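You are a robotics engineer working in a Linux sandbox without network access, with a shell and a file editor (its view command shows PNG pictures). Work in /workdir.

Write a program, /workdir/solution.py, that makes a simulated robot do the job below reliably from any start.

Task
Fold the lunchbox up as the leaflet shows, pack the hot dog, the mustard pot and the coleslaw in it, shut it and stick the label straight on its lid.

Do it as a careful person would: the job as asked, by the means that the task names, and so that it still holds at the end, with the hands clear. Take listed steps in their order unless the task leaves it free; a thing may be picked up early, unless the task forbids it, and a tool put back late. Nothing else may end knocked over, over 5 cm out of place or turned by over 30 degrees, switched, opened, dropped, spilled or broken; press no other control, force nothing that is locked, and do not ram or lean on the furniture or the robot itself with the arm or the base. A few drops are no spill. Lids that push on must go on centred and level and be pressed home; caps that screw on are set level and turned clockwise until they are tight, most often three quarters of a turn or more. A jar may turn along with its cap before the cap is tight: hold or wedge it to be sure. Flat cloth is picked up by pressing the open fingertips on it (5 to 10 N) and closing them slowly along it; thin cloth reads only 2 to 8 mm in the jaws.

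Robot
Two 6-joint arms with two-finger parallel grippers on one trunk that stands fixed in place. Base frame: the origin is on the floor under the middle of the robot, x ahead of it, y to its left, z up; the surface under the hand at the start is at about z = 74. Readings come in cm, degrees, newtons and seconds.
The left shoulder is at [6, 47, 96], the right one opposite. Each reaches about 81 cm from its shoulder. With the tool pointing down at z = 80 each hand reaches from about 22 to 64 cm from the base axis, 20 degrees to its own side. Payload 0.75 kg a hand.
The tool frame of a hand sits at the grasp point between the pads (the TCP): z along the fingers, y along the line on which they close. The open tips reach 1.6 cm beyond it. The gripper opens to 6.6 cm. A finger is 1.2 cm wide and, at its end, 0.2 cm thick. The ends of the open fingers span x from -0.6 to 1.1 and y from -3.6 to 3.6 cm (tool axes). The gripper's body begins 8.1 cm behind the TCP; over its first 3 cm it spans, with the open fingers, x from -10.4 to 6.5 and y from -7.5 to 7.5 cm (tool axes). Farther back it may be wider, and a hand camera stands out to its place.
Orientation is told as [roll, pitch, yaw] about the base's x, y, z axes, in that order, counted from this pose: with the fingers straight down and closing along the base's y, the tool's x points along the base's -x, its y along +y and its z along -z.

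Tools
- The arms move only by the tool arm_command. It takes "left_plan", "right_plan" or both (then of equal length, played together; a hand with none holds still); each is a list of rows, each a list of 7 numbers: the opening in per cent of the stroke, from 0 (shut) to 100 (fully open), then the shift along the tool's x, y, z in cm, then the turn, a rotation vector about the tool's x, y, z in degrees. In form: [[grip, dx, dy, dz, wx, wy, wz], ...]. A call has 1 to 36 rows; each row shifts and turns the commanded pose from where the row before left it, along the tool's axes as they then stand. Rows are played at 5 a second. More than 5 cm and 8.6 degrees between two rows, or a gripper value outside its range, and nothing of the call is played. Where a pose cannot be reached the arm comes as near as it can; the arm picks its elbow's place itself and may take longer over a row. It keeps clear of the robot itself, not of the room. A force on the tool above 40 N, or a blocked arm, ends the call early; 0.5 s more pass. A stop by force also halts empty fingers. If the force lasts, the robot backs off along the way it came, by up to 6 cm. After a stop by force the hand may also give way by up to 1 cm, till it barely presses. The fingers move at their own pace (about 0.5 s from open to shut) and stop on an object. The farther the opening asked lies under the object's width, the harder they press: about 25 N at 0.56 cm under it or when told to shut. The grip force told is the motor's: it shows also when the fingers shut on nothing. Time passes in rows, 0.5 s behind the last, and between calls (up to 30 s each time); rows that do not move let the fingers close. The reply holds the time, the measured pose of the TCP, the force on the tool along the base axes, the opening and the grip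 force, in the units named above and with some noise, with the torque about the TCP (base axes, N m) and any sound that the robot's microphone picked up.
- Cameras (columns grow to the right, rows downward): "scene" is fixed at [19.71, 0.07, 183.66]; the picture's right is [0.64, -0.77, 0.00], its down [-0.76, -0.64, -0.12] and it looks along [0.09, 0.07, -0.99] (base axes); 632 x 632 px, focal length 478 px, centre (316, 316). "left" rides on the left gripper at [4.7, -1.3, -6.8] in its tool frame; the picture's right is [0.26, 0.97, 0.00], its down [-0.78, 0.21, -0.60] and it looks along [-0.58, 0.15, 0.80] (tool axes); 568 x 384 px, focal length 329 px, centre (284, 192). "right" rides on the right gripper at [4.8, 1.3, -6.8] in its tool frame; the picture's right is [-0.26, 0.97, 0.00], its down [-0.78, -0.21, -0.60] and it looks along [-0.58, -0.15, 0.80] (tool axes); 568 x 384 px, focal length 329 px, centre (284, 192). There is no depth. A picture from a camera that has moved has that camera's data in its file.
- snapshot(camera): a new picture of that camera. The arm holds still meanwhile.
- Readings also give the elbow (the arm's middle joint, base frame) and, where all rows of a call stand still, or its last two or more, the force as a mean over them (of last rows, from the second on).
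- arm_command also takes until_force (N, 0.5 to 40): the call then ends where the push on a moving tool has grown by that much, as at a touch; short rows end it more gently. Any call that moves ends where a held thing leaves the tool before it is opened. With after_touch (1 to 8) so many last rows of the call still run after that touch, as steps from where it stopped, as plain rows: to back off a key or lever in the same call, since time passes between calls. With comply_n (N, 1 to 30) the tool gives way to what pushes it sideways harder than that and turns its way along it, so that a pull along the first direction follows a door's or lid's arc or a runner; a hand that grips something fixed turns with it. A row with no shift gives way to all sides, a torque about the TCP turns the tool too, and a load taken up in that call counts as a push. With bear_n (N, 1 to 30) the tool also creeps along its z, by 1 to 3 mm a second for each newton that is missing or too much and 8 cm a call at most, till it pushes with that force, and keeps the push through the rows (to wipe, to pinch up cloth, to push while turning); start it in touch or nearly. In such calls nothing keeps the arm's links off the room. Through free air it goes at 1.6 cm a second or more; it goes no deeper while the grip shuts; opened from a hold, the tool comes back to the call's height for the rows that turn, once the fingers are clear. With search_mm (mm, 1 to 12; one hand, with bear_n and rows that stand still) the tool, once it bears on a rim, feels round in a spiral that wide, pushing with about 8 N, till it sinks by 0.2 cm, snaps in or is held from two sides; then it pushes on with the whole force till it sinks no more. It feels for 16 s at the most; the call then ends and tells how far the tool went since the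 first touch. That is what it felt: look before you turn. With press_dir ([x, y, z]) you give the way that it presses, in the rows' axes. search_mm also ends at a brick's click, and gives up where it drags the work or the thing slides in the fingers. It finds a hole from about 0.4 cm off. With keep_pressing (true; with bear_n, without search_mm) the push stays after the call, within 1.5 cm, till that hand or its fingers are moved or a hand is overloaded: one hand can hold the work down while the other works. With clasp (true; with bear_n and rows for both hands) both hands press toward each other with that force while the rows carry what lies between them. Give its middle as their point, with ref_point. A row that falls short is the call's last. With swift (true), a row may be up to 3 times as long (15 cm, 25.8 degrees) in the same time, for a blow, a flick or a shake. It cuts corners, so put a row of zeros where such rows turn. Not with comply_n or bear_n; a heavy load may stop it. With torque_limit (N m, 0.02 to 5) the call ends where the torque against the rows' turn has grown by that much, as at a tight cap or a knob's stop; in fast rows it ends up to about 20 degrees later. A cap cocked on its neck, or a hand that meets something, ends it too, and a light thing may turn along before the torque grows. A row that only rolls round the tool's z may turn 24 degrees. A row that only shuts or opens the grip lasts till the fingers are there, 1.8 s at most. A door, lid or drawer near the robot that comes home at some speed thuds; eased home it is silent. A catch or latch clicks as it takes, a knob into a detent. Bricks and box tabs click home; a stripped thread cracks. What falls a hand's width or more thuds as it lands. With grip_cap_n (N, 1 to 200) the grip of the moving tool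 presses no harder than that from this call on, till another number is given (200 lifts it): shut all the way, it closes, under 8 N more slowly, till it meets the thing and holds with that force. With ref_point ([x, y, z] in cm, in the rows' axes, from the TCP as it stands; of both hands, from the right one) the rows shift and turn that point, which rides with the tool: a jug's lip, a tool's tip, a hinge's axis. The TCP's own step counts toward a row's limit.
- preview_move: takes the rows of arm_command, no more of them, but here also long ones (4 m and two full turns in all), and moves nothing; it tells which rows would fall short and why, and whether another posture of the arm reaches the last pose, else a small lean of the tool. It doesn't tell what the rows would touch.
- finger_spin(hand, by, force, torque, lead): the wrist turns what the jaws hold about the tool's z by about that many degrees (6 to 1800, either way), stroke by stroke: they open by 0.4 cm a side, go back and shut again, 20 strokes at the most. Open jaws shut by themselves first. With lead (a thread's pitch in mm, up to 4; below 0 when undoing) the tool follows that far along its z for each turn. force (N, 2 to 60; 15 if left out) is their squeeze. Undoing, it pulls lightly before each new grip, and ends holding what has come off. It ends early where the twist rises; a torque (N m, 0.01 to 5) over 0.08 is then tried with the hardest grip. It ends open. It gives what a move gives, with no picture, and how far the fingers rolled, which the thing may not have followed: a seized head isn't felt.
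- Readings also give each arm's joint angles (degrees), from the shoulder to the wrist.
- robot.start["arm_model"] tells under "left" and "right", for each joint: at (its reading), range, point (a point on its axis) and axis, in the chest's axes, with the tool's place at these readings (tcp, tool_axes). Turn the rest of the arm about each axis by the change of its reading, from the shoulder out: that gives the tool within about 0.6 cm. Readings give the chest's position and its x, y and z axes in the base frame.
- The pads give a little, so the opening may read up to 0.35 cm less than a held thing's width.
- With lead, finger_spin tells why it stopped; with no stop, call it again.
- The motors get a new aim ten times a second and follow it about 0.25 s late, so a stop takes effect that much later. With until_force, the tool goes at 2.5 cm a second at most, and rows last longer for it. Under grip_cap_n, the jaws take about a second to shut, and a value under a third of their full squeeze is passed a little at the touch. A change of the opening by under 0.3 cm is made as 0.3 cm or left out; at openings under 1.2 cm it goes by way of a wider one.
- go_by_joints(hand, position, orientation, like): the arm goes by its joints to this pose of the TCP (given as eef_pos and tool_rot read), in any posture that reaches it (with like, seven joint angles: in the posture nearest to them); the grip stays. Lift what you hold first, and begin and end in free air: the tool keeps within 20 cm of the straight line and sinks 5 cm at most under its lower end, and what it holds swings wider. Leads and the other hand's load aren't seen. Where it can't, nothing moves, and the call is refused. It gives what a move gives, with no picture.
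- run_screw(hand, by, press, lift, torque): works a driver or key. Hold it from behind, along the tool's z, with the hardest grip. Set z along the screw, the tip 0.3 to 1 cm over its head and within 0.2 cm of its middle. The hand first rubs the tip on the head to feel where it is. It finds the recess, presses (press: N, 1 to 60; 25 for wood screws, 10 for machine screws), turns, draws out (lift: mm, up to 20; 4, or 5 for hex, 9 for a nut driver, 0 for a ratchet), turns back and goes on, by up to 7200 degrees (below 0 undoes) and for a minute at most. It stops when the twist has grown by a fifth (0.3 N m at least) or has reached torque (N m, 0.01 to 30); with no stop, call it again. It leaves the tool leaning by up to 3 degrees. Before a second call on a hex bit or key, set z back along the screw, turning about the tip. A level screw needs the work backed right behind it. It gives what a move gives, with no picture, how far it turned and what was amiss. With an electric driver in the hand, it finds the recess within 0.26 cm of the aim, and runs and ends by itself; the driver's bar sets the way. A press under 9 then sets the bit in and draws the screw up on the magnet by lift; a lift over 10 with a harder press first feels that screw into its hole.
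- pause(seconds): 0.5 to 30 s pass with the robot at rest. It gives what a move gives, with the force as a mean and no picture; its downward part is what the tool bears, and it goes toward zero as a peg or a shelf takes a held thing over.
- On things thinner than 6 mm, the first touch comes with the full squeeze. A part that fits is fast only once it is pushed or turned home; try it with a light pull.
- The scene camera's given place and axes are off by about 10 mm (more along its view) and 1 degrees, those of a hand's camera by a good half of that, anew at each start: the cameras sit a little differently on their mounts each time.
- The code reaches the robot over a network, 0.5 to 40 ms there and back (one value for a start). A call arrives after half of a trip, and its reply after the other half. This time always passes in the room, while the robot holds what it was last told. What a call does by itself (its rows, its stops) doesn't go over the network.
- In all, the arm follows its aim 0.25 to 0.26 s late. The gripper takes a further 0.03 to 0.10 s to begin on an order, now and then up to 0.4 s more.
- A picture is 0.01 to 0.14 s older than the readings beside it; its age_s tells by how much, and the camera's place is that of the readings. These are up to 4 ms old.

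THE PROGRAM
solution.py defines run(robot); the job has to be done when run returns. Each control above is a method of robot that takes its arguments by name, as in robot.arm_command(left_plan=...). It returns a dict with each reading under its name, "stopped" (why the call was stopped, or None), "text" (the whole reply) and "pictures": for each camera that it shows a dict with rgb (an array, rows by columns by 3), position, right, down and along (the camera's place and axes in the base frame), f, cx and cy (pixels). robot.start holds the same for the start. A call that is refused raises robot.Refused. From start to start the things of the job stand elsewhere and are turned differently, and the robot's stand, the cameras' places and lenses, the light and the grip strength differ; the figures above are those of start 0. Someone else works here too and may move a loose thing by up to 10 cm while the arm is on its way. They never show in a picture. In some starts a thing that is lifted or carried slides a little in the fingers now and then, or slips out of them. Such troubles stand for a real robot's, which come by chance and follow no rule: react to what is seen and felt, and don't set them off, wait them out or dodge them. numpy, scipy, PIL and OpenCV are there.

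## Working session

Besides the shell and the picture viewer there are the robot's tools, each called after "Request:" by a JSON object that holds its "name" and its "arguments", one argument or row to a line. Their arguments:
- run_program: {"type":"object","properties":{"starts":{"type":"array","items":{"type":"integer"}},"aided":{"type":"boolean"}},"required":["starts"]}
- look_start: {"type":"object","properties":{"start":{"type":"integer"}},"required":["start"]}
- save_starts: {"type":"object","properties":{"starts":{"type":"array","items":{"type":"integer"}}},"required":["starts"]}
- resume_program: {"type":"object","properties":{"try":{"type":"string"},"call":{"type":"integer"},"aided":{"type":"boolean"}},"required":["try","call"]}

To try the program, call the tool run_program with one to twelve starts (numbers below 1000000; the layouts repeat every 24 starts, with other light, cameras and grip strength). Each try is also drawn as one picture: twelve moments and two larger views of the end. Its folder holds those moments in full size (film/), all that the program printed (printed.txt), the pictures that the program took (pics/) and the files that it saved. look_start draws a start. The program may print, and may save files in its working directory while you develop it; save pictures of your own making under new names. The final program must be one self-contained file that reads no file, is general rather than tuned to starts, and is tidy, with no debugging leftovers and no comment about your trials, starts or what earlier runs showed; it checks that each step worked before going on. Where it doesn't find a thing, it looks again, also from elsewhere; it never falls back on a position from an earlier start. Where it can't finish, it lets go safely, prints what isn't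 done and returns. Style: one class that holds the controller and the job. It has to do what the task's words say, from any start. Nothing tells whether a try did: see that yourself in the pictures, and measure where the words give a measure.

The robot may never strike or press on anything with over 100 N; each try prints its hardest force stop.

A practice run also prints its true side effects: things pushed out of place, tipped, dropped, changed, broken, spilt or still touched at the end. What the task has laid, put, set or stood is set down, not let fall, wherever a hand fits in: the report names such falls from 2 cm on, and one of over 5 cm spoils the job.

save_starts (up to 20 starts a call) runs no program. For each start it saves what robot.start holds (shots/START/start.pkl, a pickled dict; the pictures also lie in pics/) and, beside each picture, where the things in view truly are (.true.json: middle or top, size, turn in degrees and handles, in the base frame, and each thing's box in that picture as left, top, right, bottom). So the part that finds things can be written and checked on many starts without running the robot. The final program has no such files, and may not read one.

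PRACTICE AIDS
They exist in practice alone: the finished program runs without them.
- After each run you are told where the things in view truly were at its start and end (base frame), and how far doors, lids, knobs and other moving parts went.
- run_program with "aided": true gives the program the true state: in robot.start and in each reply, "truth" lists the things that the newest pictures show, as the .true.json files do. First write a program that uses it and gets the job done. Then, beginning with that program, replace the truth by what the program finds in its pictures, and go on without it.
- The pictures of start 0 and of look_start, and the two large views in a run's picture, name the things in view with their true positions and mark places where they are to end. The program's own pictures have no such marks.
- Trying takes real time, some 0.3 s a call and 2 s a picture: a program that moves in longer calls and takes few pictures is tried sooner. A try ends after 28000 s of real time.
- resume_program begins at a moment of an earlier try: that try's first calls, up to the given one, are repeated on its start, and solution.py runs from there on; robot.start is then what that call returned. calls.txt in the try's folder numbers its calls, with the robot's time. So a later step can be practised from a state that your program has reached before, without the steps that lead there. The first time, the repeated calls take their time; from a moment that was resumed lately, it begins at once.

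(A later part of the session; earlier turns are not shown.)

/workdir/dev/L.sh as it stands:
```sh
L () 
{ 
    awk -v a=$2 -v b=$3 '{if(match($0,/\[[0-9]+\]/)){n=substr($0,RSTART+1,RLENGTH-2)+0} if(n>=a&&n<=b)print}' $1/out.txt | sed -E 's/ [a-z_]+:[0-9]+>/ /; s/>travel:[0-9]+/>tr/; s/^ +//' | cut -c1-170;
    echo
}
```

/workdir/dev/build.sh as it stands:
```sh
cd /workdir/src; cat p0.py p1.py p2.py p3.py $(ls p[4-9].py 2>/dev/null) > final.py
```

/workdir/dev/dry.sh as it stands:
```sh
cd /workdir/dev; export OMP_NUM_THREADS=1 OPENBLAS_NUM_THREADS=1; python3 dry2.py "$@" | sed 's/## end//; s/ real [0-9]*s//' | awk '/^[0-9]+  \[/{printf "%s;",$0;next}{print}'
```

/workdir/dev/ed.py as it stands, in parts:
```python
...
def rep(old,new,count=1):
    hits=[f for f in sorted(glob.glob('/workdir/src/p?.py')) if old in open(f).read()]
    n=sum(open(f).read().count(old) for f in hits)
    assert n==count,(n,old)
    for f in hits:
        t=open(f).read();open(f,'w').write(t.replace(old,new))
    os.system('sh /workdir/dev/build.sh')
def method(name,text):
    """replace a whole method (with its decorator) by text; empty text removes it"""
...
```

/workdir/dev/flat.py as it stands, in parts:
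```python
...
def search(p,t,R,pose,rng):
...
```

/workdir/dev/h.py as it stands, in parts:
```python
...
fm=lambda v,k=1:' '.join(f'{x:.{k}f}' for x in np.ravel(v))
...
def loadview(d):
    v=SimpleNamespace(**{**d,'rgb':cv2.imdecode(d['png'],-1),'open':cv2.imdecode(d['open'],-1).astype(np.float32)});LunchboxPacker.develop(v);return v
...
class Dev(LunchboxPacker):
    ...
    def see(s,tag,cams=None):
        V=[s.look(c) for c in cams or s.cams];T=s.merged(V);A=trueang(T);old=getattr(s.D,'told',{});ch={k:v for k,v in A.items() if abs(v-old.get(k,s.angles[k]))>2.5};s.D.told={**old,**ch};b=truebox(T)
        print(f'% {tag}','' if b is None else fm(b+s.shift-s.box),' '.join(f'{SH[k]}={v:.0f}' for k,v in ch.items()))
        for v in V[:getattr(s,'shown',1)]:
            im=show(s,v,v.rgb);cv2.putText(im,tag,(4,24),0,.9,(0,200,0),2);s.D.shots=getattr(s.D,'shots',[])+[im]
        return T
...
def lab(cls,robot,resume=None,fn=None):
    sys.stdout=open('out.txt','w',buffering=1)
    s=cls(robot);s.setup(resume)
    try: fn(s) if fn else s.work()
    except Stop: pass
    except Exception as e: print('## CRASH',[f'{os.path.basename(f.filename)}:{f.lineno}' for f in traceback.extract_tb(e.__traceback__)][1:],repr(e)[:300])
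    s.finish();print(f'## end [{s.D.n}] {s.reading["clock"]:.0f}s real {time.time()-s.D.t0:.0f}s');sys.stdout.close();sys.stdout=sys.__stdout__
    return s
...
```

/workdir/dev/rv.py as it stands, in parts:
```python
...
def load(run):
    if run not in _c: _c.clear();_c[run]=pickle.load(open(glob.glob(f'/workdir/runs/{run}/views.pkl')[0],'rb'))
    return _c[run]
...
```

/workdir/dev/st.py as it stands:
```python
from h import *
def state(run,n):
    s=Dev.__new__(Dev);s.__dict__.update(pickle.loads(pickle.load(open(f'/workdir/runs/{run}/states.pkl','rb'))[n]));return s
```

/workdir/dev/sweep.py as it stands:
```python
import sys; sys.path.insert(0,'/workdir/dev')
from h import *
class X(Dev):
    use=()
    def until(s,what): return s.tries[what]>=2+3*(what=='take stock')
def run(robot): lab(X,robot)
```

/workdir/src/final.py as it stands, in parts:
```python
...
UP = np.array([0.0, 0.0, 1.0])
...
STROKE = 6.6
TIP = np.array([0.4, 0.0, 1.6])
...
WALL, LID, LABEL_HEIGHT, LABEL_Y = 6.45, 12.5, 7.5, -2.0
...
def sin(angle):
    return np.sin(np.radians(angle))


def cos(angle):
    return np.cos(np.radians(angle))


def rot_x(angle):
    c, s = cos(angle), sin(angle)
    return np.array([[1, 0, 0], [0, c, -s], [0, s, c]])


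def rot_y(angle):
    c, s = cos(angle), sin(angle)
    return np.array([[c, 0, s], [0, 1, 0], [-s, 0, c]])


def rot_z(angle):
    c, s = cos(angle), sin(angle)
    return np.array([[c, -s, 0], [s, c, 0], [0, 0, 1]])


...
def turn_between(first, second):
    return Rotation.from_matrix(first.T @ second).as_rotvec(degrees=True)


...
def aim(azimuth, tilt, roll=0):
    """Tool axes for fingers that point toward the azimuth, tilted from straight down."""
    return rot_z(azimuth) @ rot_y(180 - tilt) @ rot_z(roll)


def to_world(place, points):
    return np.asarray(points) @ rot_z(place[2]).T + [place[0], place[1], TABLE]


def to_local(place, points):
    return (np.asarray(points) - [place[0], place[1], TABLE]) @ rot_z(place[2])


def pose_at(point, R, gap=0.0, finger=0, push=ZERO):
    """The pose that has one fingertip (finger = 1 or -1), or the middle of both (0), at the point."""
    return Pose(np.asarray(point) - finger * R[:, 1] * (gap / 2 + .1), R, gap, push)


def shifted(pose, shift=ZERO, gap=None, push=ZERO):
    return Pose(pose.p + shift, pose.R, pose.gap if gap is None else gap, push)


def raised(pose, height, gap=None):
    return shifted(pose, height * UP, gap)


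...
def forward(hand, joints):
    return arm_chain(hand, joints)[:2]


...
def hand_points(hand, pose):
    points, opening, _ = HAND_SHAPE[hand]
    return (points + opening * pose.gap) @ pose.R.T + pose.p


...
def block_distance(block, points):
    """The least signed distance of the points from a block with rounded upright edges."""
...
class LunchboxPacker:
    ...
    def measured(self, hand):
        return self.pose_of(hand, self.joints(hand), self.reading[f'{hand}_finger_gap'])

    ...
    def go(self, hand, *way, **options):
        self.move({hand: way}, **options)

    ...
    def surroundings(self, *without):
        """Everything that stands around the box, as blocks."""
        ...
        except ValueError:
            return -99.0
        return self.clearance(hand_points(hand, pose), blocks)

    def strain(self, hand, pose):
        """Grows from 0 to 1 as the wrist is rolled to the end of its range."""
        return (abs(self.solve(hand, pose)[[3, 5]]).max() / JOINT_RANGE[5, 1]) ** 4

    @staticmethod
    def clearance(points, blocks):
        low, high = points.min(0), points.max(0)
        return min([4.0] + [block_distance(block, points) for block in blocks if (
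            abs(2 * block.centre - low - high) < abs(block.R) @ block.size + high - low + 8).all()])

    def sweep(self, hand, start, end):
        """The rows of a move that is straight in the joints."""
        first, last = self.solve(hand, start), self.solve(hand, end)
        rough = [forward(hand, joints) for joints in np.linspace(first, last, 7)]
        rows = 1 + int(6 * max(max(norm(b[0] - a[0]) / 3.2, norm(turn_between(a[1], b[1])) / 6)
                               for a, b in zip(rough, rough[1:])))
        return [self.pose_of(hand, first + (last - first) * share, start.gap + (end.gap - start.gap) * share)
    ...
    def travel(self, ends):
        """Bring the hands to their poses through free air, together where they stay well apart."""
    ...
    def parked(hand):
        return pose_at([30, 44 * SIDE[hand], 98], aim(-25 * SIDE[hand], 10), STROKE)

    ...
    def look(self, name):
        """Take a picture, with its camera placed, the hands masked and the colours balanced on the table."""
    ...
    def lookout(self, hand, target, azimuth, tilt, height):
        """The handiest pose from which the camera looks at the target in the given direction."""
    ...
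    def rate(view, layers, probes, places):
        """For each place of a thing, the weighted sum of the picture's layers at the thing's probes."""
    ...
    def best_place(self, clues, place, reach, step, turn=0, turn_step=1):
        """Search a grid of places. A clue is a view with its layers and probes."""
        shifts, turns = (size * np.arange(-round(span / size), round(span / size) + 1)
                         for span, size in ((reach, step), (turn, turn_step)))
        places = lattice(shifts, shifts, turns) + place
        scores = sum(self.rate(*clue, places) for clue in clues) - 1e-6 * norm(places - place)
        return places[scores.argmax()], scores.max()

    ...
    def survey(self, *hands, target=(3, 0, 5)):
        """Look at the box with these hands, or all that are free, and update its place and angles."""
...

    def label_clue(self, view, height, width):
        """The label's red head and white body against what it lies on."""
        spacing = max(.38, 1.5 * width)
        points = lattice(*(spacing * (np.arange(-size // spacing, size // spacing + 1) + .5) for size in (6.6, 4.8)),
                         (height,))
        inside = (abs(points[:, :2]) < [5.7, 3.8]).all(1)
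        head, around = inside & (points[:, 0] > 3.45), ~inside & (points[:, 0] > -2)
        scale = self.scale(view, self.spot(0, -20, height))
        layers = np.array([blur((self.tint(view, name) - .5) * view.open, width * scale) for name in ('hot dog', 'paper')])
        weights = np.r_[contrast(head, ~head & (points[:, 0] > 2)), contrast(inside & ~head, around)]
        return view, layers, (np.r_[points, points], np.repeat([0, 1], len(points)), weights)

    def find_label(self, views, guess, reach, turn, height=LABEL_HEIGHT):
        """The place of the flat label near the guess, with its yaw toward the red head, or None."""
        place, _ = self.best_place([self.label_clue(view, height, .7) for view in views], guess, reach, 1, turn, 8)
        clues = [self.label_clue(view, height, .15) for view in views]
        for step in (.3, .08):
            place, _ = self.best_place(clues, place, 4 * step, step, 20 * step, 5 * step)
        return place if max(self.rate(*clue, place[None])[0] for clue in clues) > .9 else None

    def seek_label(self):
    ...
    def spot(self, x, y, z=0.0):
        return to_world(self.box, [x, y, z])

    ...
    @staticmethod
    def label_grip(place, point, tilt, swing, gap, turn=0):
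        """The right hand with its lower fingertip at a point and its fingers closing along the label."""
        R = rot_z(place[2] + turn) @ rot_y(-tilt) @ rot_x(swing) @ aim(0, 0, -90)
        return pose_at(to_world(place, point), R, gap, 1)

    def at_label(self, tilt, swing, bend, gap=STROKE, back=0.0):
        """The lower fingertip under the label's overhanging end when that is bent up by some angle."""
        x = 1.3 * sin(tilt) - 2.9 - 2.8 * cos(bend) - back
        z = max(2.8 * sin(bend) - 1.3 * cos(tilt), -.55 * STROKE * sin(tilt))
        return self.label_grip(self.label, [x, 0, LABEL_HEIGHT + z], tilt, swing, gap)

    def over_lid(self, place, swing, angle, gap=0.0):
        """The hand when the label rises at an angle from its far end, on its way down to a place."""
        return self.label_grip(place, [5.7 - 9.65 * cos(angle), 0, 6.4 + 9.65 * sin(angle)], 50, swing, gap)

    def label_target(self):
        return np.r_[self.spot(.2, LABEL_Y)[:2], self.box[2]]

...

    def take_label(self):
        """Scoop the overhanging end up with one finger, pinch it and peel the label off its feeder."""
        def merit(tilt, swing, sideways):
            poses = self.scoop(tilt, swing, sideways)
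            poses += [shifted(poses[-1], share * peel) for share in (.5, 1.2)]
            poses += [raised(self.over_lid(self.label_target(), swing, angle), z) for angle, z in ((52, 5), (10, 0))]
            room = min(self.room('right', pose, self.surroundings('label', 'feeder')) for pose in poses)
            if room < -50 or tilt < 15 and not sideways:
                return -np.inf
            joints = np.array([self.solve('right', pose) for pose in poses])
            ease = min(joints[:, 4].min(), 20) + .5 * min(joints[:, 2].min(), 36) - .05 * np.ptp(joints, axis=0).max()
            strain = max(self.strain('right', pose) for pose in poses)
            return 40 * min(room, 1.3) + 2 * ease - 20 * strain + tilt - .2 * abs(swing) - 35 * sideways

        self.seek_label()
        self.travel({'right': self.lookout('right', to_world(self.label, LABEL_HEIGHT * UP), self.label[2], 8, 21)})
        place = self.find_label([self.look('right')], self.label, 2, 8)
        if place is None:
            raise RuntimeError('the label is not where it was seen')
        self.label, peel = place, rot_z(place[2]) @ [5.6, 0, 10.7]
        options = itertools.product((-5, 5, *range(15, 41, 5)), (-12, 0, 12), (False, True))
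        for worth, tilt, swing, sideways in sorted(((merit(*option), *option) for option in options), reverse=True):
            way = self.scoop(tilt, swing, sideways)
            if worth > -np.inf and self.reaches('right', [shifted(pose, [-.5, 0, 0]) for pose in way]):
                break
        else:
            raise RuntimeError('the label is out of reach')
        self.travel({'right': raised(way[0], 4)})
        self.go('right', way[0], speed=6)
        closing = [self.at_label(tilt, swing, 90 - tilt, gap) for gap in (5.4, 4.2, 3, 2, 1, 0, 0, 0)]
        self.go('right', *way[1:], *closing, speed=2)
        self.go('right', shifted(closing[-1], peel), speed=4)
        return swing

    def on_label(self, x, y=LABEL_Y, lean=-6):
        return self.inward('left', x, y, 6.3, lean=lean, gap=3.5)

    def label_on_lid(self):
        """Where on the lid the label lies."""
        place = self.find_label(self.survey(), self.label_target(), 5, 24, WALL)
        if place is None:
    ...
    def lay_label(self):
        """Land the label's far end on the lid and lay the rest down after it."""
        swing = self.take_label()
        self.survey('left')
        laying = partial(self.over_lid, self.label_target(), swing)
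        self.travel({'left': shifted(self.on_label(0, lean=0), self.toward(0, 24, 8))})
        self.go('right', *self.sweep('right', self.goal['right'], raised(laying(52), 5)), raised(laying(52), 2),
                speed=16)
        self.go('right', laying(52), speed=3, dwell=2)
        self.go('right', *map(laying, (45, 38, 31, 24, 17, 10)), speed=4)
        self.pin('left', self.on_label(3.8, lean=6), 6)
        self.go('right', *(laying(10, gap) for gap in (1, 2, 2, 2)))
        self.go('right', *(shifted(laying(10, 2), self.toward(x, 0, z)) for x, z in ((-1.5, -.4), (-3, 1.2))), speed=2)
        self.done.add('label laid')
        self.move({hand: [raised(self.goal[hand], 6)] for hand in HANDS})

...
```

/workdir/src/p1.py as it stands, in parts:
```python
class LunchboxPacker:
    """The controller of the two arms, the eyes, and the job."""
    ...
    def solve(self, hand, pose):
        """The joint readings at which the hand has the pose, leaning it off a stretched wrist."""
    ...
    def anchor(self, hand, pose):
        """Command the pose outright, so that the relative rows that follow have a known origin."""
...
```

View /workdir/v/see.png

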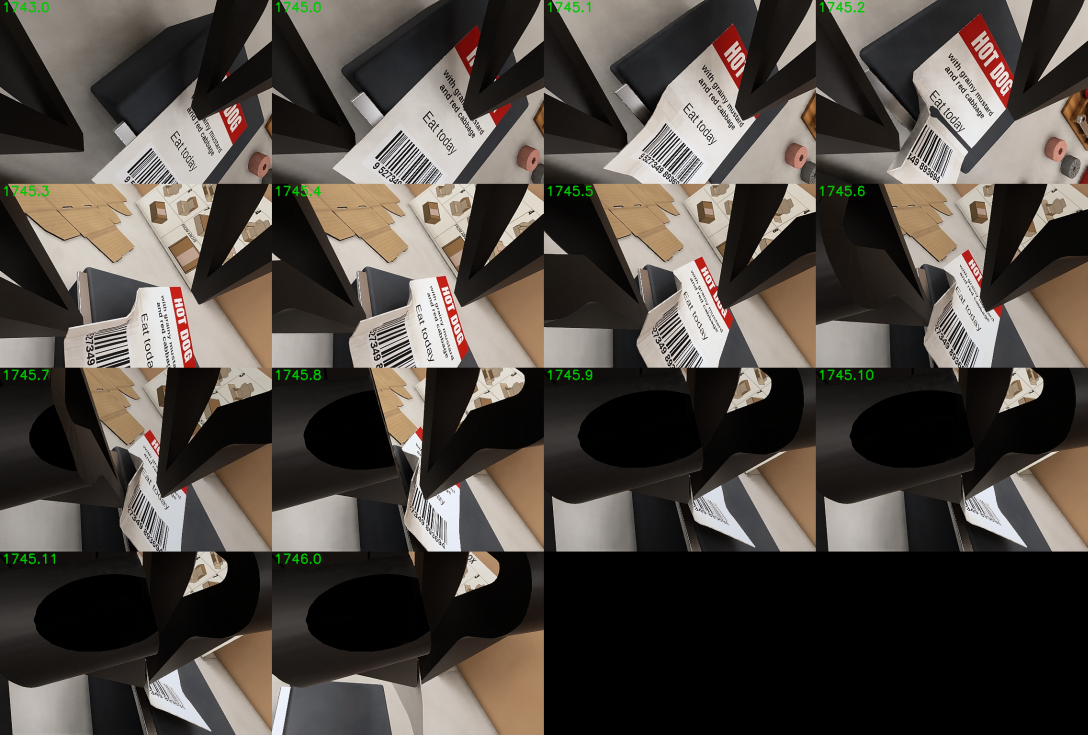

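```bash
cd /workdir/dev; cat > t6.py <<'EOF'
from st import *
from util import start,truth
from scipy.optimize import least_squares
# fit keep-out: capsule of spheres along tool axis vs rounded edge
D=[(aim(0,15,-90),80.6,6.6,20.2),(aim(0,15,-90),80.6,3,22.3),(aim(0,0,-90),80.6,6.6,19),(aim(0,0,-90),80.6,0,22.5),(aim(0,40,-90),80,6.6,24.1),(aim(0,40,-90),82.6,6.6,19.6),(aim(0,25,-90),82.8,6.6,18.4),(aim(0,25,-90),82.8,0,23.2),(aim(0,0,-90),83,0,21.4),(aim(0,15,-90),83,0,22.1),(aim(0,15,-90),83.5,0,21.6)]
for R,z,g,x in D:
    P=pose_at([x,-31,z],R,g,1);d=[block_distance(FURNITURE['stand'],q) for q in np.split(hand_points('right',P),HAND_SHAPE['right'][2])];d2=block_distance(FURNITURE['stand'],hand_points('right',P._replace(gap=6.6)))
    print(z,g,x,'tcp',fm(P.p-R@TIP),'my clearance',fm(min(d)),'if open',fm(d2))
for d in sorted(glob.glob('/workdir/runs/1[01][289]_*/states.pkl')):
    S=pickle.load(open(d,'rb'));k=sorted(S)
    if len(k)<2 and '118' not in d: continue
    s=state(d.split('/')[-2],k[-1])
    P=pose_at([21,-27,80.6],aim(0,15,-90),6.6,1);j=s.solve('right',P);t,R=forward('right',j)
    print(d.split('/')[-2],'read-cal',fm(t+R@TIP-P.p),'cal-true',fm(s.shift))
EOF
python3 t6.py
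```

```text
80.6 6.6 20.2 tcp 23.1 -30.6 83.0 my clearance -0.0 if open -0.0
80.6 3 22.3 tcp 23.4 -30.6 82.6 my clearance 1.5 if open 0.3
80.6 6.6 19 tcp 22.4 -30.6 82.2 my clearance 0.1 if open 0.1
80.6 0 22.5 tcp 22.6 -30.6 82.2 my clearance 2.9 if open 0.1
80 6.6 24.1 tcp 25.7 -30.6 83.4 my clearance -0.0 if open -0.0
82.6 6.6 19.6 tcp 21.2 -30.6 86.0 my clearance -0.1 if open -0.1
82.8 6.6 18.4 tcp 20.8 -30.6 85.7 my clearance 0.2 if open 0.2
82.8 0 23.2 tcp 22.6 -30.6 84.3 my clearance 2.9 if open 0.1
83 0 21.4 tcp 21.5 -30.6 84.6 my clearance 2.8 if open -0.1
83 0 22.1 tcp 21.8 -30.6 84.6 my clearance 2.9 if open -0.0
83.5 0 21.6 tcp 21.3 -30.6 85.1 my clearance 2.8 if open 0.2
102_start6 read-cal 0.1 0.4 0.1 cal-true -0.3 -0.1 -0.2
108_start5 read-cal 0.2 -0.3 0.0 cal-true -0.1 0.3 0.0
109_start10 read-cal 0.2 0.4 0.0 cal-true -1.0 0.0 0.7
109_start2 read-cal 0.1 -0.4 -0.0 cal-true -0.0 0.4 -0.7
109_start5 read-cal 0.1 -0.2 0.0 cal-true -0.1 0.3 -0.0
109_start6 read-cal 0.2 0.3 0.2 cal-true -0.4 -0.0 -0.3
109_start7 read-cal 0.2 -0.2 0.1 cal-true -0.1 0.1 0.0
109_start8 read-cal 0.0 0.1 0.1 cal-true -0.3 -0.2 0.4
112_start0 read-cal 0.2 0.3 0.2 cal-true -0.0 0.0 0.2
112_start12 read-cal -0.4 -0.8 -0.2 cal-true -0.3 -0.0 0.2
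112_start15 read-cal -0.1 0.5 -0.0 cal-true -0.5 -0.4 -0.2
112_start20 read-cal -0.0 0.5 0.1 cal-true 0.1 -0.2 -0.3
112_start3 read-cal -0.2 -0.2 -0.1 cal-true -0.2 -0.1 -0.4
112_start9 read-cal 0.1 1.2 0.2 cal-true -0.7 -0.6 -0.3
118_start12 read-cal -0.4 -0.8 -0.2 cal-true -0.3 -0.0 0.1
118_start15 read-cal -0.1 0.5 -0.0 cal-true -0.5 -0.3 -0.3
118_start18 read-cal -0.3 0.4 -0.1 cal-true 0.2 -0.2 -1.1
118_start2 read-cal 0.1 -0.4 0.0 cal-true -0.1 0.3 -0.4
```

```bash
cd /workdir; cat > solution.py <<'EOF'
import sys; sys.path.insert(0,'/workdir/dev')
from h import *
def run(robot):
    s=LunchboxPacker(robot);s.box=np.array([38.,6,0])
    for t,roll,z in [(15,-90,80.6),(15,90,80.6),(15,-90,86),(15,-90,95),(0,-90,80.6)]:
      R=aim(0,t,roll);f=-np.sign(R[0,1]);out=[]
      for y in (-34,-30,-28,-26,-24,-22,-18,-12,-4):
        try: s.anchor('right',pose_at([27,y,96],R,STROKE))
        except Exception as e: out.append('x');continue
        o,A=forward('right',s.command['right']);rows=[];X=np.arange(26,17,-.25)
        for x in X:
            P=pose_at([x,y,z],R,6.6,f);tcp=P.p-R@TIP
            rows.append([100,*((tcp-o)@A),*turn_between(A,R)]);o,A=tcp,R
        r=robot.preview_move(right_plan=rows);m=re.search(r'rows? (\d+)',r['text'])
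        out.append(f'{y}:{X[int(m.group(1))-1]:.1f}'+('' if 'body' in r['text'] else 'j') if m else '-')
      print(t,roll,z,*out)
EOF
```

```text
(no output)
```

Request:
{"name": "resume_program", "arguments": {
  "try": "118_start15",
  "call": 32
}}

```text
start 15: the program ran to its end; ended at 92 s after 90 calls; force stops 0; side effects: none; picture: runs/120_start15/film.png
truly, at the start (base frame, cm): lunchbox middle [29.8, 9.7, 74.1], turned -56.0 degrees; hot dog middle [26.7, 40.1, 75.8], turned -116.0 degrees; lunchbox inside top [30.1, 9.9, 74.3], turned -56.0 degrees; mustard pot middle [48.3, 29.7, 75.6], turned -90.0 degrees; coleslaw middle [44.7, 42.7, 75.7], turned 111.0 degrees; label middle [27.6, -27.0, 81.5], turned -103.0 degrees; lunchbox right front ear middle [29.2, -6.2, 74.1], turned to -0.0 degrees (shut 90.0, open 0.0); lunchbox right outer wall middle [37.4, -1.5, 74.1], turned to -0.0 degrees (shut 90.0, open 0.0); lunchbox front wall middle [21.9, 4.3, 74.1], turned to 0.0 degrees (shut 90.0, open 0.0); lunchbox right wall top middle [39.3, -4.3, 74.1], turned to -0.0 degrees (shut 90.0, open 0.0); lunchbox right inner wall middle [41.3, -7.2, 74.2], turned to -0.0 degrees (shut 90.0, open 0.0); lunchbox right back ear middle [44.8, 4.4, 74.2], turned to 0.0 degrees (shut 90.0, open 0.0); lunchbox back wall middle [37.7, 15.1, 74.1], turned to 0.0 degrees (shut 90.0, open 0.0); lunchbox left lid wing middle [39.1, 30.0, 74.1], turned to 0.0 degrees (shut 90.0, open 0.0); lunchbox left outer wall middle [22.2, 20.9, 74.1], turned to 0.0 degrees (shut 90.0, open 0.0); label feeder middle [30.1, -27.5, 77.7], turned -103.0 degrees
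truly, at the end (base frame, cm): lunchbox middle [29.8, 9.7, 74.1], turned -56.0 degrees; hot dog middle [26.7, 40.1, 75.8], turned -116.0 degrees; lunchbox inside top [30.1, 9.9, 74.3], turned -56.0 degrees; mustard pot middle [48.3, 29.7, 75.6], turned -90.0 degrees; coleslaw middle [44.7, 42.7, 75.7], turned 111.0 degrees; label middle [27.6, -27.0, 81.5], turned -103.0 degrees; lunchbox right front ear middle [29.2, -6.2, 74.1], turned to -0.0 degrees (shut 90.0, open 0.0); lunchbox front wall middle [21.9, 4.3, 74.1], turned to 0.0 degrees (shut 90.0, open 0.0); lunchbox right outer wall middle [37.4, -1.5, 74.1], turned to -0.0 degrees (shut 90.0, open 0.0); lunchbox right wall top middle [39.3, -4.3, 74.1], turned to -0.0 degrees (shut 90.0, open 0.0); lunchbox right inner wall middle [41.3, -7.2, 74.2], turned to -0.0 degrees (shut 90.0, open 0.0); lunchbox right back ear middle [44.8, 4.4, 74.2], turned to 0.0 degrees (shut 90.0, open 0.0); lunchbox left lid wing middle [39.1, 30.0, 74.1], turned to 0.0 degrees (shut 90.0, open 0.0); label feeder middle [30.1, -27.5, 77.7], turned -103.0 degrees; lunchbox left back ear middle [30.3, 25.6, 74.1], turned to 0.0 degrees (shut 90.0, open 0.0); lunchbox back wall middle [37.7, 15.1, 74.1], turned to 0.0 degrees (shut 90.0, open 0.0)
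truly, parts that move: lunchbox right front ear turns from 90 (shut) to 0 (open) degrees: -0 at the start, -0 to -0 on the way, -0 at the end; lunchbox right outer wall turns from 90 (shut) to 0 (open) degrees: -0 at the start, -0 to -0 on the way, -0 at the end; lunchbox front wall turns from 90 (shut) to 0 (open) degrees: 0 at the start, 0 to 0 on the way, 0 at the end; lunchbox right wall top turns from 90 (shut) to 0 (open) degrees: -0 at the start, -0 to -0 on the way, -0 at the end; lunchbox right inner wall turns from 90 (shut) to 0 (open) degrees: -0 at the start, -0 to -0 on the way, -0 at the end; lunchbox right back ear turns from 90 (shut) to 0 (open) degrees: 0 at the start, 0 to 0 on the way, 0 at the end; lunchbox back wall turns from 90 (shut) to 0 (open) degrees: 0 at the start, 0 to 0 on the way, 0 at the end; lunchbox left lid wing turns from 90 (shut) to 0 (open) degrees: 0 at the start, 0 to 0 on the way, 0 at the end
15 -90 80.6 -34:19.8 -30:19.8 -28:19.8 -26:19.8 -24:19.8 -22:19.8 -18:19.8 -12:19.8 -4:19.8
15 90 80.6 -34:19.8 -30:19.8 -28:19.8 -26:19.8 -24:19.8 -22:19.8 -18:19.8 -12:19.5 -4:19.8
15 -90 86 - - - - - - - - -
15 -90 95 - - - - - - - - -
0 -90 80.6 -34:18.8 -30:18.8 -28:18.8 -26:18.8 -24:18.8 -22:18.8 -18:18.8 -12:18.8 -4:18.8
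```

View /workdir/shots/15/pics/000_scene.png

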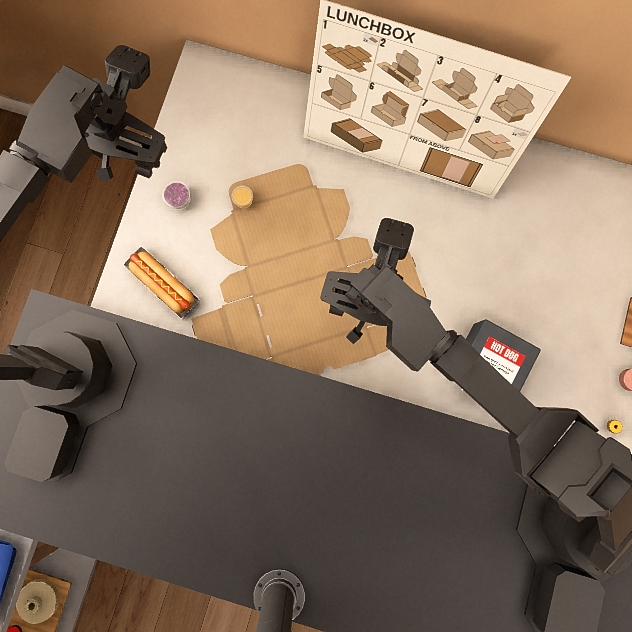

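```bash
cd /workdir/dev; cat ed.py | head -30; python3 - <<'EOF'
from ed import *
method('reaches','')
method('scoop','')
method('label_grip','''    @staticmethod
    def label_grip(place, point, tilt, swing, gap):
        """The right hand with its lower fingertip at a point and its fingers closing along the label."""
        return pose_at(to_world(place, point), rot_z(place[2]) @ rot_y(-tilt) @ rot_x(swing) @ aim(0, 0, -90), gap, 1)
''')
method('over_lid','''    def over_lid(self, length, aside, swing, angle, gap=0.0):
        """The hand that holds the label so far from its far end, when it rises at an angle from the lid."""
        point = [5.7 - length * cos(angle), aside, 6.4 + length * sin(angle)]
        return self.label_grip(self.label_target(), point, 50, swing, gap)
''')
method('take_label','''    def take_label(self):
        """Scoop the overhanging end up with one finger, pinch it and peel the label off its feeder."""
        def before(tilt, swing, margin):
            return self.at_label(tilt, swing, 0, back=margin + 1.3 * sin(tilt))

        def merit(option):
            tilt, swing, margin = option
            poses = [shifted(before(*option), share * peel) for share in (0, .4, .8, 1.4)]
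            poses += [self.showing(swing), *(self.over_lid(9.65, 0, swing, angle) for angle in (52, 10))]
            room = min(self.room('right', pose, self.surroundings('label', 'feeder')) for pose in poses)
            if room < -50:
                return -np.inf
            joints = np.array([self.solve('right', pose) for pose in poses])
            ease = min(joints[:, 4].min(), 20) + .5 * min(joints[:, 2].min(), 40) - .05 * np.ptp(joints, axis=0).max()
            strain = max(self.strain('right', pose) for pose in poses)
            return 30 * min(room, 1.3) + 100 * min(room, .6) + 2 * ease - 20 * strain + tilt + 60 * margin

        self.seek_label()
        self.travel({'right': self.lookout('right', to_world(self.label, LABEL_HEIGHT * UP), self.label[2], 8, 21)})
        place = self.find_label([self.look('right')], self.label, 2, 8)
        if place is None:
            raise RuntimeError('the label is not where it was seen')
        self.label, peel = place, rot_z(place[2]) @ [5.6, 0, 10.7]
        tilt, swing, margin = max(itertools.product(range(15, 41, 5), (0, -12, 12), (1, .8, .6)), key=merit)
        at = partial(self.at_label, tilt, swing)
        self.travel({'right': raised(before(tilt, swing, margin), 4)})
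        self.go('right', before(tilt, swing, margin), speed=6)
        self.go('right', *map(at, np.linspace(0, 90 - tilt, 5)),
                *(at(90 - tilt, gap) for gap in (5.4, 4.2, 3, 2, 1, 0, 0, 0)), speed=2)
        self.go('right', shifted(self.goal['right'], peel), speed=4)
        return swing

    def showing(self, swing):
        return self.label_grip(self.label_target(), [-3.95, 0, 16], 90, swing, 0)

    def show_label(self, swing):
        """Hold the label level under the other hand's camera, and see how it sits in the fingers."""
        target = self.label_target()
        self.go('right', *self.sweep('right', self.goal['right'], self.showing(swing)), speed=16)
        for azimuth, tilt in ((-90, 12), (-120, 20)):
            self.travel({'left': self.lookout('left', to_world(target, [2, 0, 16]), azimuth, tilt, 28)})
            place = self.find_label([self.look('left')], target, 4, 32, 15.7)
            if place is not None:
                x, y, _ = to_local(place, self.showing(swing).p)
                return np.clip(5.7 - x, 8.8, 10.8), y, max(-16, swing + target[2] - place[2])
        raise RuntimeError('the label is not in the fingers')
''')
rep('''        swing = self.take_label()
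        self.survey('left')
        laying = partial(self.over_lid, self.label_target(), swing)
''','''        swing = self.take_label()
        self.survey('left')
        self.travel({'left': raised(self.parked('left'), 4)})
        laying = partial(self.over_lid, *self.show_label(swing))
''')
rep('''        self.go('right', *self.sweep('right', self.goal['right'], raised(laying(52), 5)), raised(laying(52), 2),
                speed=16)
''','''        self.go('right', raised(laying(52), 2))
''')
EOF
grep -n -B2 -A3 "def label_grip\|def anchor" ../src/final.py | head -30
cat > ../solution.py <<'EOF'
import sys; sys.path.insert(0,'/workdir/dev')
from h import *
class X(Dev):
    def until(s,what): return s.tries[what]>=2+3*(what=='take stock')
    def show_label(s,sw):
        r=super().show_label(sw);T=s.see('shown',('left',));print('% hold',sw,r,T.get('label'),fm(s.measured('right').p));return r
def run(robot): lab(X,robot,('112_start15',439))
EOF
```

```text
import glob,os
def rep(old,new,count=1):
    hits=[f for f in sorted(glob.glob('/workdir/src/p?.py')) if old in open(f).read()]
    n=sum(open(f).read().count(old) for f in hits)
    assert n==count,(n,old)
    for f in hits:
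        t=open(f).read();open(f,'w').write(t.replace(old,new))
    os.system('sh /workdir/dev/build.sh')
def method(name,text):
    """replace a whole method (with its decorator) by text; empty text removes it"""
    import re
    for f in sorted(glob.glob('/workdir/src/p?.py')):
        t=open(f).read();m=re.search(r'^(    @staticmethod\n)?    def '+name+r'\(.*?\n(?=^    (def |@|# ----)|^\S|\Z)',t,re.S|re.M)
        if m:
            tail='\n'*(len(m.group(0))-len(m.group(0).rstrip('\n')))
            open(f,'w').write(t[:m.start()]+(text.strip('\n')+tail if text else '')+t[m.end():]);os.system('sh /workdir/dev/build.sh');return
    raise KeyError(name)
423-        return joints + self.lead[hand] * friction - sag + self.bias[hand] + JOINT_GIVE * (levers @ pose.push) / 100
424-
425:    def anchor(self, hand, pose):
426-        """Command the pose outright, so that the relative rows that follow have a known origin."""
427-        joints = self.drive(hand, pose)
428-        tcp, R = forward(hand, joints)
--
1679-
1680-    @staticmethod
1681:    def label_grip(place, point, tilt, swing, gap):
1682-        """The right hand with its lower fingertip at a point and its fingers closing along the label."""
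1683-        return pose_at(to_world(place, point), rot_z(place[2]) @ rot_y(-tilt) @ rot_x(swing) @ aim(0, 0, -90), gap, 1)
1684-
```

Request:
{"name": "resume_program", "arguments": {
  "try": "112_start15",
  "call": 439,
  "aided": true
}}

```text
start 15: the program ran to its end; ended at 892 s after 42 calls; force stops 1, the hardest at 40 N; side effects: none; picture: runs/121_start15/film.png
truly, at the start (base frame, cm): lunchbox middle [29.8, 9.7, 74.1], turned -56.0 degrees; hot dog middle [26.7, 40.1, 75.8], turned -116.0 degrees; lunchbox inside top [30.1, 9.9, 74.3], turned -56.0 degrees; mustard pot middle [48.3, 29.7, 75.6], turned -90.0 degrees; coleslaw middle [44.7, 42.7, 75.7], turned 111.0 degrees; label middle [27.6, -27.0, 81.5], turned -103.0 degrees; lunchbox right front ear middle [29.2, -6.2, 74.1], turned to -0.0 degrees (shut 90.0, open 0.0); lunchbox right outer wall middle [37.4, -1.5, 74.1], turned to -0.0 degrees (shut 90.0, open 0.0); lunchbox front wall middle [21.9, 4.3, 74.1], turned to 0.0 degrees (shut 90.0, open 0.0); lunchbox right wall top middle [39.3, -4.3, 74.1], turned to -0.0 degrees (shut 90.0, open 0.0); lunchbox right inner wall middle [41.3, -7.2, 74.2], turned to -0.0 degrees (shut 90.0, open 0.0); lunchbox right back ear middle [44.8, 4.4, 74.2], turned to 0.0 degrees (shut 90.0, open 0.0); lunchbox back wall middle [37.7, 15.1, 74.1], turned to 0.0 degrees (shut 90.0, open 0.0); lunchbox left lid wing middle [39.1, 30.0, 74.1], turned to 0.0 degrees (shut 90.0, open 0.0); lunchbox left outer wall middle [22.2, 20.9, 74.1], turned to 0.0 degrees (shut 90.0, open 0.0); label feeder middle [30.1, -27.5, 77.7], turned -103.0 degrees
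truly, at the end (base frame, cm): lunchbox middle [37.9, 6.5, 74.1], turned -91.0 degrees; label middle [38.7, 4.2, 80.4], turned -91.0 degrees; label feeder middle [30.1, -27.5, 77.7], turned -103.0 degrees; thumb nut middle [25.0, -54.5, 74.8], turned 180.0 degrees; pink runner stone middle [35.0, -56.0, 74.9], turned -90.0 degrees; crank arm middle [43.1, -60.7, 76.8], turned -90.0 degrees; lunchbox left wall top middle [38.0, 16.5, 80.5], turned to 82.0 degrees (shut 90.0, open 0.0); mill bridge middle [48.5, -61.5, 76.4], turned -90.0 degrees; parts rest middle [46.5, -61.5, 74.8], turned -90.0 degrees; lunchbox left outer wall middle [38.0, 16.9, 77.3], turned to 89.6 degrees (shut 90.0, open 0.0); lunchbox left inner wall middle [38.0, 16.2, 77.4], turned to 97.3 degrees (shut 90.0, open 0.0); lunchbox left lid wing middle [38.0, 15.6, 77.9], turned to 94.0 degrees (shut 90.0, open 0.0); lunchbox lid middle [37.9, 6.5, 80.2], turned to 91.1 degrees (shut 90.0, open 0.0); lunchbox front wall middle [31.4, 6.6, 77.3], turned to 89.3 degrees (shut 90.0, open 0.0); lunchbox tuck flap middle [31.7, 6.6, 77.2], turned to 88.5 degrees (shut 90.0, open 0.0)
truly, parts that move: lunchbox right front ear turns from 90 (shut) to 0 (open) degrees: -0 at the start, -8.4 to 147.5 on the way, 89.6 at the end; lunchbox right outer wall turns from 90 (shut) to 0 (open) degrees: -0 at the start, -0 to 90.4 on the way, 89.6 at the end; lunchbox front wall turns from 90 (shut) to 0 (open) degrees: 0 at the start, 0 to 140.8 on the way, 89.3 at the end; lunchbox right wall top turns from 90 (shut) to 0 (open) degrees: -0 at the start, -0 to 99.5 on the way, 85.3 at the end; lunchbox right inner wall turns from 90 (shut) to 0 (open) degrees: -0 at the start, -0 to 109.3 on the way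, 94 at the end; lunchbox right back ear turns from 90 (shut) to 0 (open) degrees: 0 at the start, -53.4 to 146.3 on the way, 89.6 at the end; lunchbox back wall turns from 90 (shut) to 0 (open) degrees: 0 at the start, -0.1 to 154.5 on the way, 91 at the end; lunchbox left lid wing turns from 90 (shut) to 0 (open) degrees: 0 at the start, -27.7 to 157.7 on the way, 94 at the end
```

```bash
cd /workdir/runs; . ../dev/L.sh; L 121_start15 439 500
```

```text
## [439] 800s lay the label on the lid
[440] 802.4 take_label:1716>seek_label:1015>tr R(-8.2 -38.7 28.9) e(2 4 -1) F(10 6 2) g6.61
* label[441] (27.0 -27.4 -12.6) err(-0.1 0.0 0.4)
[442] 804.1 take_label:1717>tr R(-12.0 -33.3 21.2) e(-1 1 2) F(1 1 4) g6.61
* label[443] (27.0 -27.3 -12.3) err(-0.1 0.1 0.7)
[444] 806.8 take_label:1724>tr R(-13.2 -32.8 11.4) e(-1 2 -0) F(5 9 -2) g6.61
[445] 808.1 take_label:1725 R(-13.3 -32.8 7.5) e(-1 2 1) F(1 1 4) g6.61
[446] 814.3 take_label:1726 R(-12.6 -32.7 9.4) e(7 2 5) F(12 6 7) g0.00
[447] 818.2 take_label:1728 R(-7.8 -33.9 19.6) e(1 1 -0) F(-1 0 -7) g0.00
[448] 819.0 survey:933>tr L(-5.4 12.2 25.8) e(1 -3 -2) F(11 -8 2) g6.61
* fit[450] q0.42 true(37.5 6.1 -0.2) err(-0.1 0.1 0.6) rO~90(-8)
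[451] 821.9 travel:596 L(-7.4 37.8 27.8) e(-3 -1 -2) F(9 -1 3) g6.61
[452] 827.7 show_label:1737 R(-3.5 -1.9 16.0) e(2 1 -1) F(-2 -21 6) g0.00
[453] 832.5 show_label:1739>tr L(1.8 1.2 27.9) e(-2 -0 -1) F(-11 18 -8) g6.61
* label[454] (36.9 4.2 0.8) err(-0.7 0.4 1.8)
% shown 0.1 -0.1 -0.6 T=89 rO=90 rT=85 rI=94
% hold -12 (np.float64(8.869979772559049), np.float64(0.0166854775124148), np.float64(-12.4)) {'name': 'label', 'centre': [38.0, 4.2, 88.7], 'size': [7.6, 11.4, 0.0], 'ya
[456] 838.6 travel:596 L(-0.2 21.8 14.3) e(-2 -2 -0) F(9 -5 -2) g3.64
[457] 840.9 lay_label:1764 R(0.6 -2.0 15.4) e(1 0 -0) F(-8 -24 0) g0.00
[458] 842.6 lay_label:1765 R(0.6 -2.0 12.8) e(1 -1 -6) F(-6 -22 1) g0.00
[459] 845.7 lay_label:1766 R(-2.5 -1.9 7.8) e(3 1 -2) F(0 -5 3) g0.00
[460] 848.0 pin:1041>tr L(3.7 -2.0 7.6) e(-1 0 -2) F(-14 15 0) g3.64
[461] 849.1 pin:1042 L(3.8 -2.2 6.8) e(0 -2 5) F(0 0 20) g3.58
[462] 850.4 lay_label:1768 R(-1.8 -1.8 8.8) e(3 1 -0) F(-1 -2 -6) g2.04
[463] 853.0 lay_label:1769 R(-5.0 -1.9 9.5) e(1 0 -5) F(5 19 -6) g2.04
[464] 854.1 lay_label:1771 L(3.7 -2.3 12.5) e(-1 -3 2) F(0 0 -6) g3.64 R(-5.1 -1.8 15.7) e(1 2 -3) F(1 -1 -6) g2.04
## [464] 854s press the label on
[465] 856.5 label_on_lid:1751>survey:933>tr L(-5.7 12.5 26.1) e(-1 -1 1) F(10 -6 3) g6.61 R(-5.4 -12.2 25.8) e(1 1 -2) F(6 16 3) g6.61
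* fit[468] q0.42 true(37.5 6.1 -0.4) err(-0.2 0.1 -0.3) rO~90(-8)
* label[468] (38.3 3.8 -0.7) err(-0.0 -0.0 0.3)
[469] 860.9 travel:596 L(5.4 -2.7 9.2) e(-2 -3 -1) F(-13 15 0) g3.50 R(-6.5 -49.8 23.9) e(3 4 -1) F(10 0 3) g6.61
[470] 868.6 press_label:1777 L(2.2 -2.4 6.8) e(2 -0 5) F(6 -4 18) g3.42
[471] 876.3 press_label:1777 L(-2.1 -2.4 7.1) e(-1 0 1) F(3 -3 -5) g3.50
[472] 880.1 press_label:1777 L(-4.1 -2.6 6.9) e(-1 -2 -1) F(1 -1 -7) g3.50
[473] 881.2 press_label:1779 L(-4.2 -2.6 11.8) e(-2 -3 -2) F(-1 0 -7) g3.50
[474] 884.4 label_on_lid:1751>survey:933>tr L(-5.7 12.8 26.0) e(-0 1 -0) F(10 -7 -0) g6.61 R(-8.5 -17.1 33.2) e(0 -3 2) F(-8 -8 -6) g6.61
* fit[477] q0.43 true(37.4 6.1 -1.0) err(-0.1 -0.0 0.0) rO~90(-8)
* label[477] (38.2 3.8 -1.7) err(-0.0 -0.0 -0.7)
## [477] 884s let go
[478] 887.3 <genexpr>:1841>let_go:1818>tr L(-7.6 37.8 23.9) e(3 0 -1) F(9 -2 3) g6.61
[480] 891.1 <genexpr>:1841>let_go:1818>tr R(-6.2 -49.9 23.8) e(2 4 -2) F(10 1 3) g6.61
The lunchbox is packed and labelled.
## end [481] 892s real 174s
```

View /workdir/v/see.png

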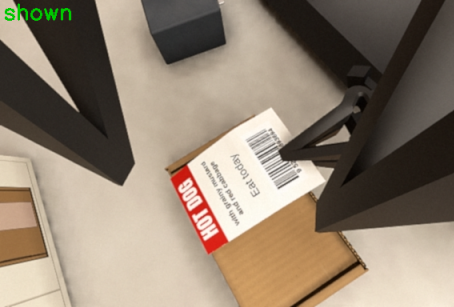

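```bash
cd /workdir/dev; grep "% hold" ../runs/121_start15/out.txt | cut -c100-; python3 - <<'EOF'
from ed import *
rep('''    def label_clue(self, view, height, width):''','''    def label_clue(self, view, height, droop, width):''')
rep('''        inside = (abs(points[:, :2]) < [5.7, 3.8]).all(1)
''','''        points[:, 2] -= droop * points[:, 0]
        inside = (abs(points[:, :2]) < [5.7, 3.8]).all(1)
''')
rep("turn, height=LABEL_HEIGHT):","turn, height=LABEL_HEIGHT, droop=0.0):")
rep('''        place, _ = self.best_place([self.label_clue(view, height, .7) for view in views], guess, reach, 1, turn, 8)
        clues = [self.label_clue(view, height, .15) for view in views]
''','''        rough, clues = ([self.label_clue(view, height, droop, width) for view in views] for width in (.7, .15))
        place, _ = self.best_place(rough, guess, reach, 1, turn, 8)
''')
rep("target, 4, 32, 15.7)","target, 4, 32, 14.7, .33)")
rep('''                x, y, _ = to_local(place, self.showing(swing).p)
                return np.clip(5.7 - x, 8.8, 10.8), y, max(-16, swing + target[2] - place[2])
''','''                return to_local(place, self.measured('right').p)[1], max(-16, swing + target[2] - place[2])
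''')
method('over_lid','''    def over_lid(self, aside, swing, angle, gap=0.0):
        """The hand when the label rises at an angle from its far end on the lid."""
        point = [5.7 - 9.65 * cos(angle), aside, 6.4 + 9.65 * sin(angle)]
        return self.label_grip(self.label_target(), point, 50, swing, gap)
''')
rep("self.over_lid(9.65, 0, swing, angle)","self.over_lid(0, swing, angle)")
rep("self.spot(.2, LABEL_Y)[:2]","self.spot(0, LABEL_Y)[:2]")
EOF
cat > t7.py <<'EOF'
from st import *
s=state('121_start15',464);V,F=pickle.load(open('/workdir/runs/121_start15/views.pkl','rb'));v=loadview(V[454])
print(v.T['label'],s.shift)
for h,d in((15.7,0),(14.7,.25),(14.7,.33),(14.7,.4),(14.2,.33),(15.2,.33)):
    p=LunchboxPacker.find_label(s,[v],s.label_target(),4,32,h,d);print(h,d,fm(p),s.rate(*s.label_clue(v,h,d,.15),p[None]))
EOF
python3 t7.py; grep -h "truly\|label middle" ../runs/112_*/printed.txt | head -3; for r in 0 3 9; do grep -E "^\* (label|fit)" ../runs/112_start$r/out.txt | tail -2; done
```

```text
e': 'label', 'centre': [38.0, 4.2, 88.7], 'size': [7.6, 11.4, 0.0], 'yaw': -91.0, 'tilt': 18, 'foot_top_z': [87.4, 90.0]} 33.9 4.3 90.0
{'name': 'label', 'centre': [38.0, 4.2, 88.7], 'size': [7.6, 11.4, 0.0], 'yaw': -91.0, 'tilt': 18, 'foot_top_z': [87.4, 90.0]} [-0.46 -0.39 -0.16]
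15.7 0 36.9 4.2 3.9 [0.95]
14.7 0.25 37.3 4.0 -0.8 [1.07]
14.7 0.33 37.4 4.0 -1.5 [1.07]
14.7 0.4 37.5 4.0 -1.9 [1.07]
14.2 0.33 37.5 4.0 -1.9 [1.06]
15.2 0.33 37.3 4.1 -1.8 [1.09]
* fit[501] q0.42 true(38.0 5.6 -1.2) err(-0.1 0.0 0.6) T~88(+9) rO~90(-8)
* label[501] (37.6 3.2 0.2) err(0.1 0.1 1.2)
* fit[511] q0.44 true(38.0 5.9 -0.8) err(-0.1 -0.1 0.2) rO~90(-8)
* label[511] (38.0 3.7 0.6) err(-0.1 -0.0 0.6)
* fit[461] q0.41 true(38.0 6.2 -0.3) err(-0.4 -0.1 -0.1) lO~90(-8)
* label[461] (37.8 3.9 1.1) err(-0.3 -0.0 -0.9)
```

```bash
cd /workdir/dev; python3 - <<'EOF'
from ed import *
rep("point = [5.7 - 9.65 * cos(angle)","point = [5.9 - 9.65 * cos(angle)")
rep("height=LABEL_HEIGHT, droop=0.0):","height=LABEL_HEIGHT, droop=0.0, least=.9):")
rep("for clue in clues) > .9 else None","for clue in clues) > least else None")
rep("target, 4, 32, 14.7, .33)","target, 4, 32, 14.7, droop=.3, least=.6)")
rep('"""The place of the flat label near','"""The place of the label near')
EOF
cp sweep.py ../solution.py; sh dry.sh 1 12 2>&1 | head -3
```

```text
1 While trying to lay the label on the lid: the right arm would be at the end of a joint | Not done: lay the label on the lid, press the label on |  [382] 999s
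12 While trying to lay the label on the lid: the right arm would be at the end of a joint | Not done: lay the label on the lid, press the label on |  [382] 1018s
fold_back>set_back_crease:1298/l/body/table x2 1:-0.0 12:-0.0
```

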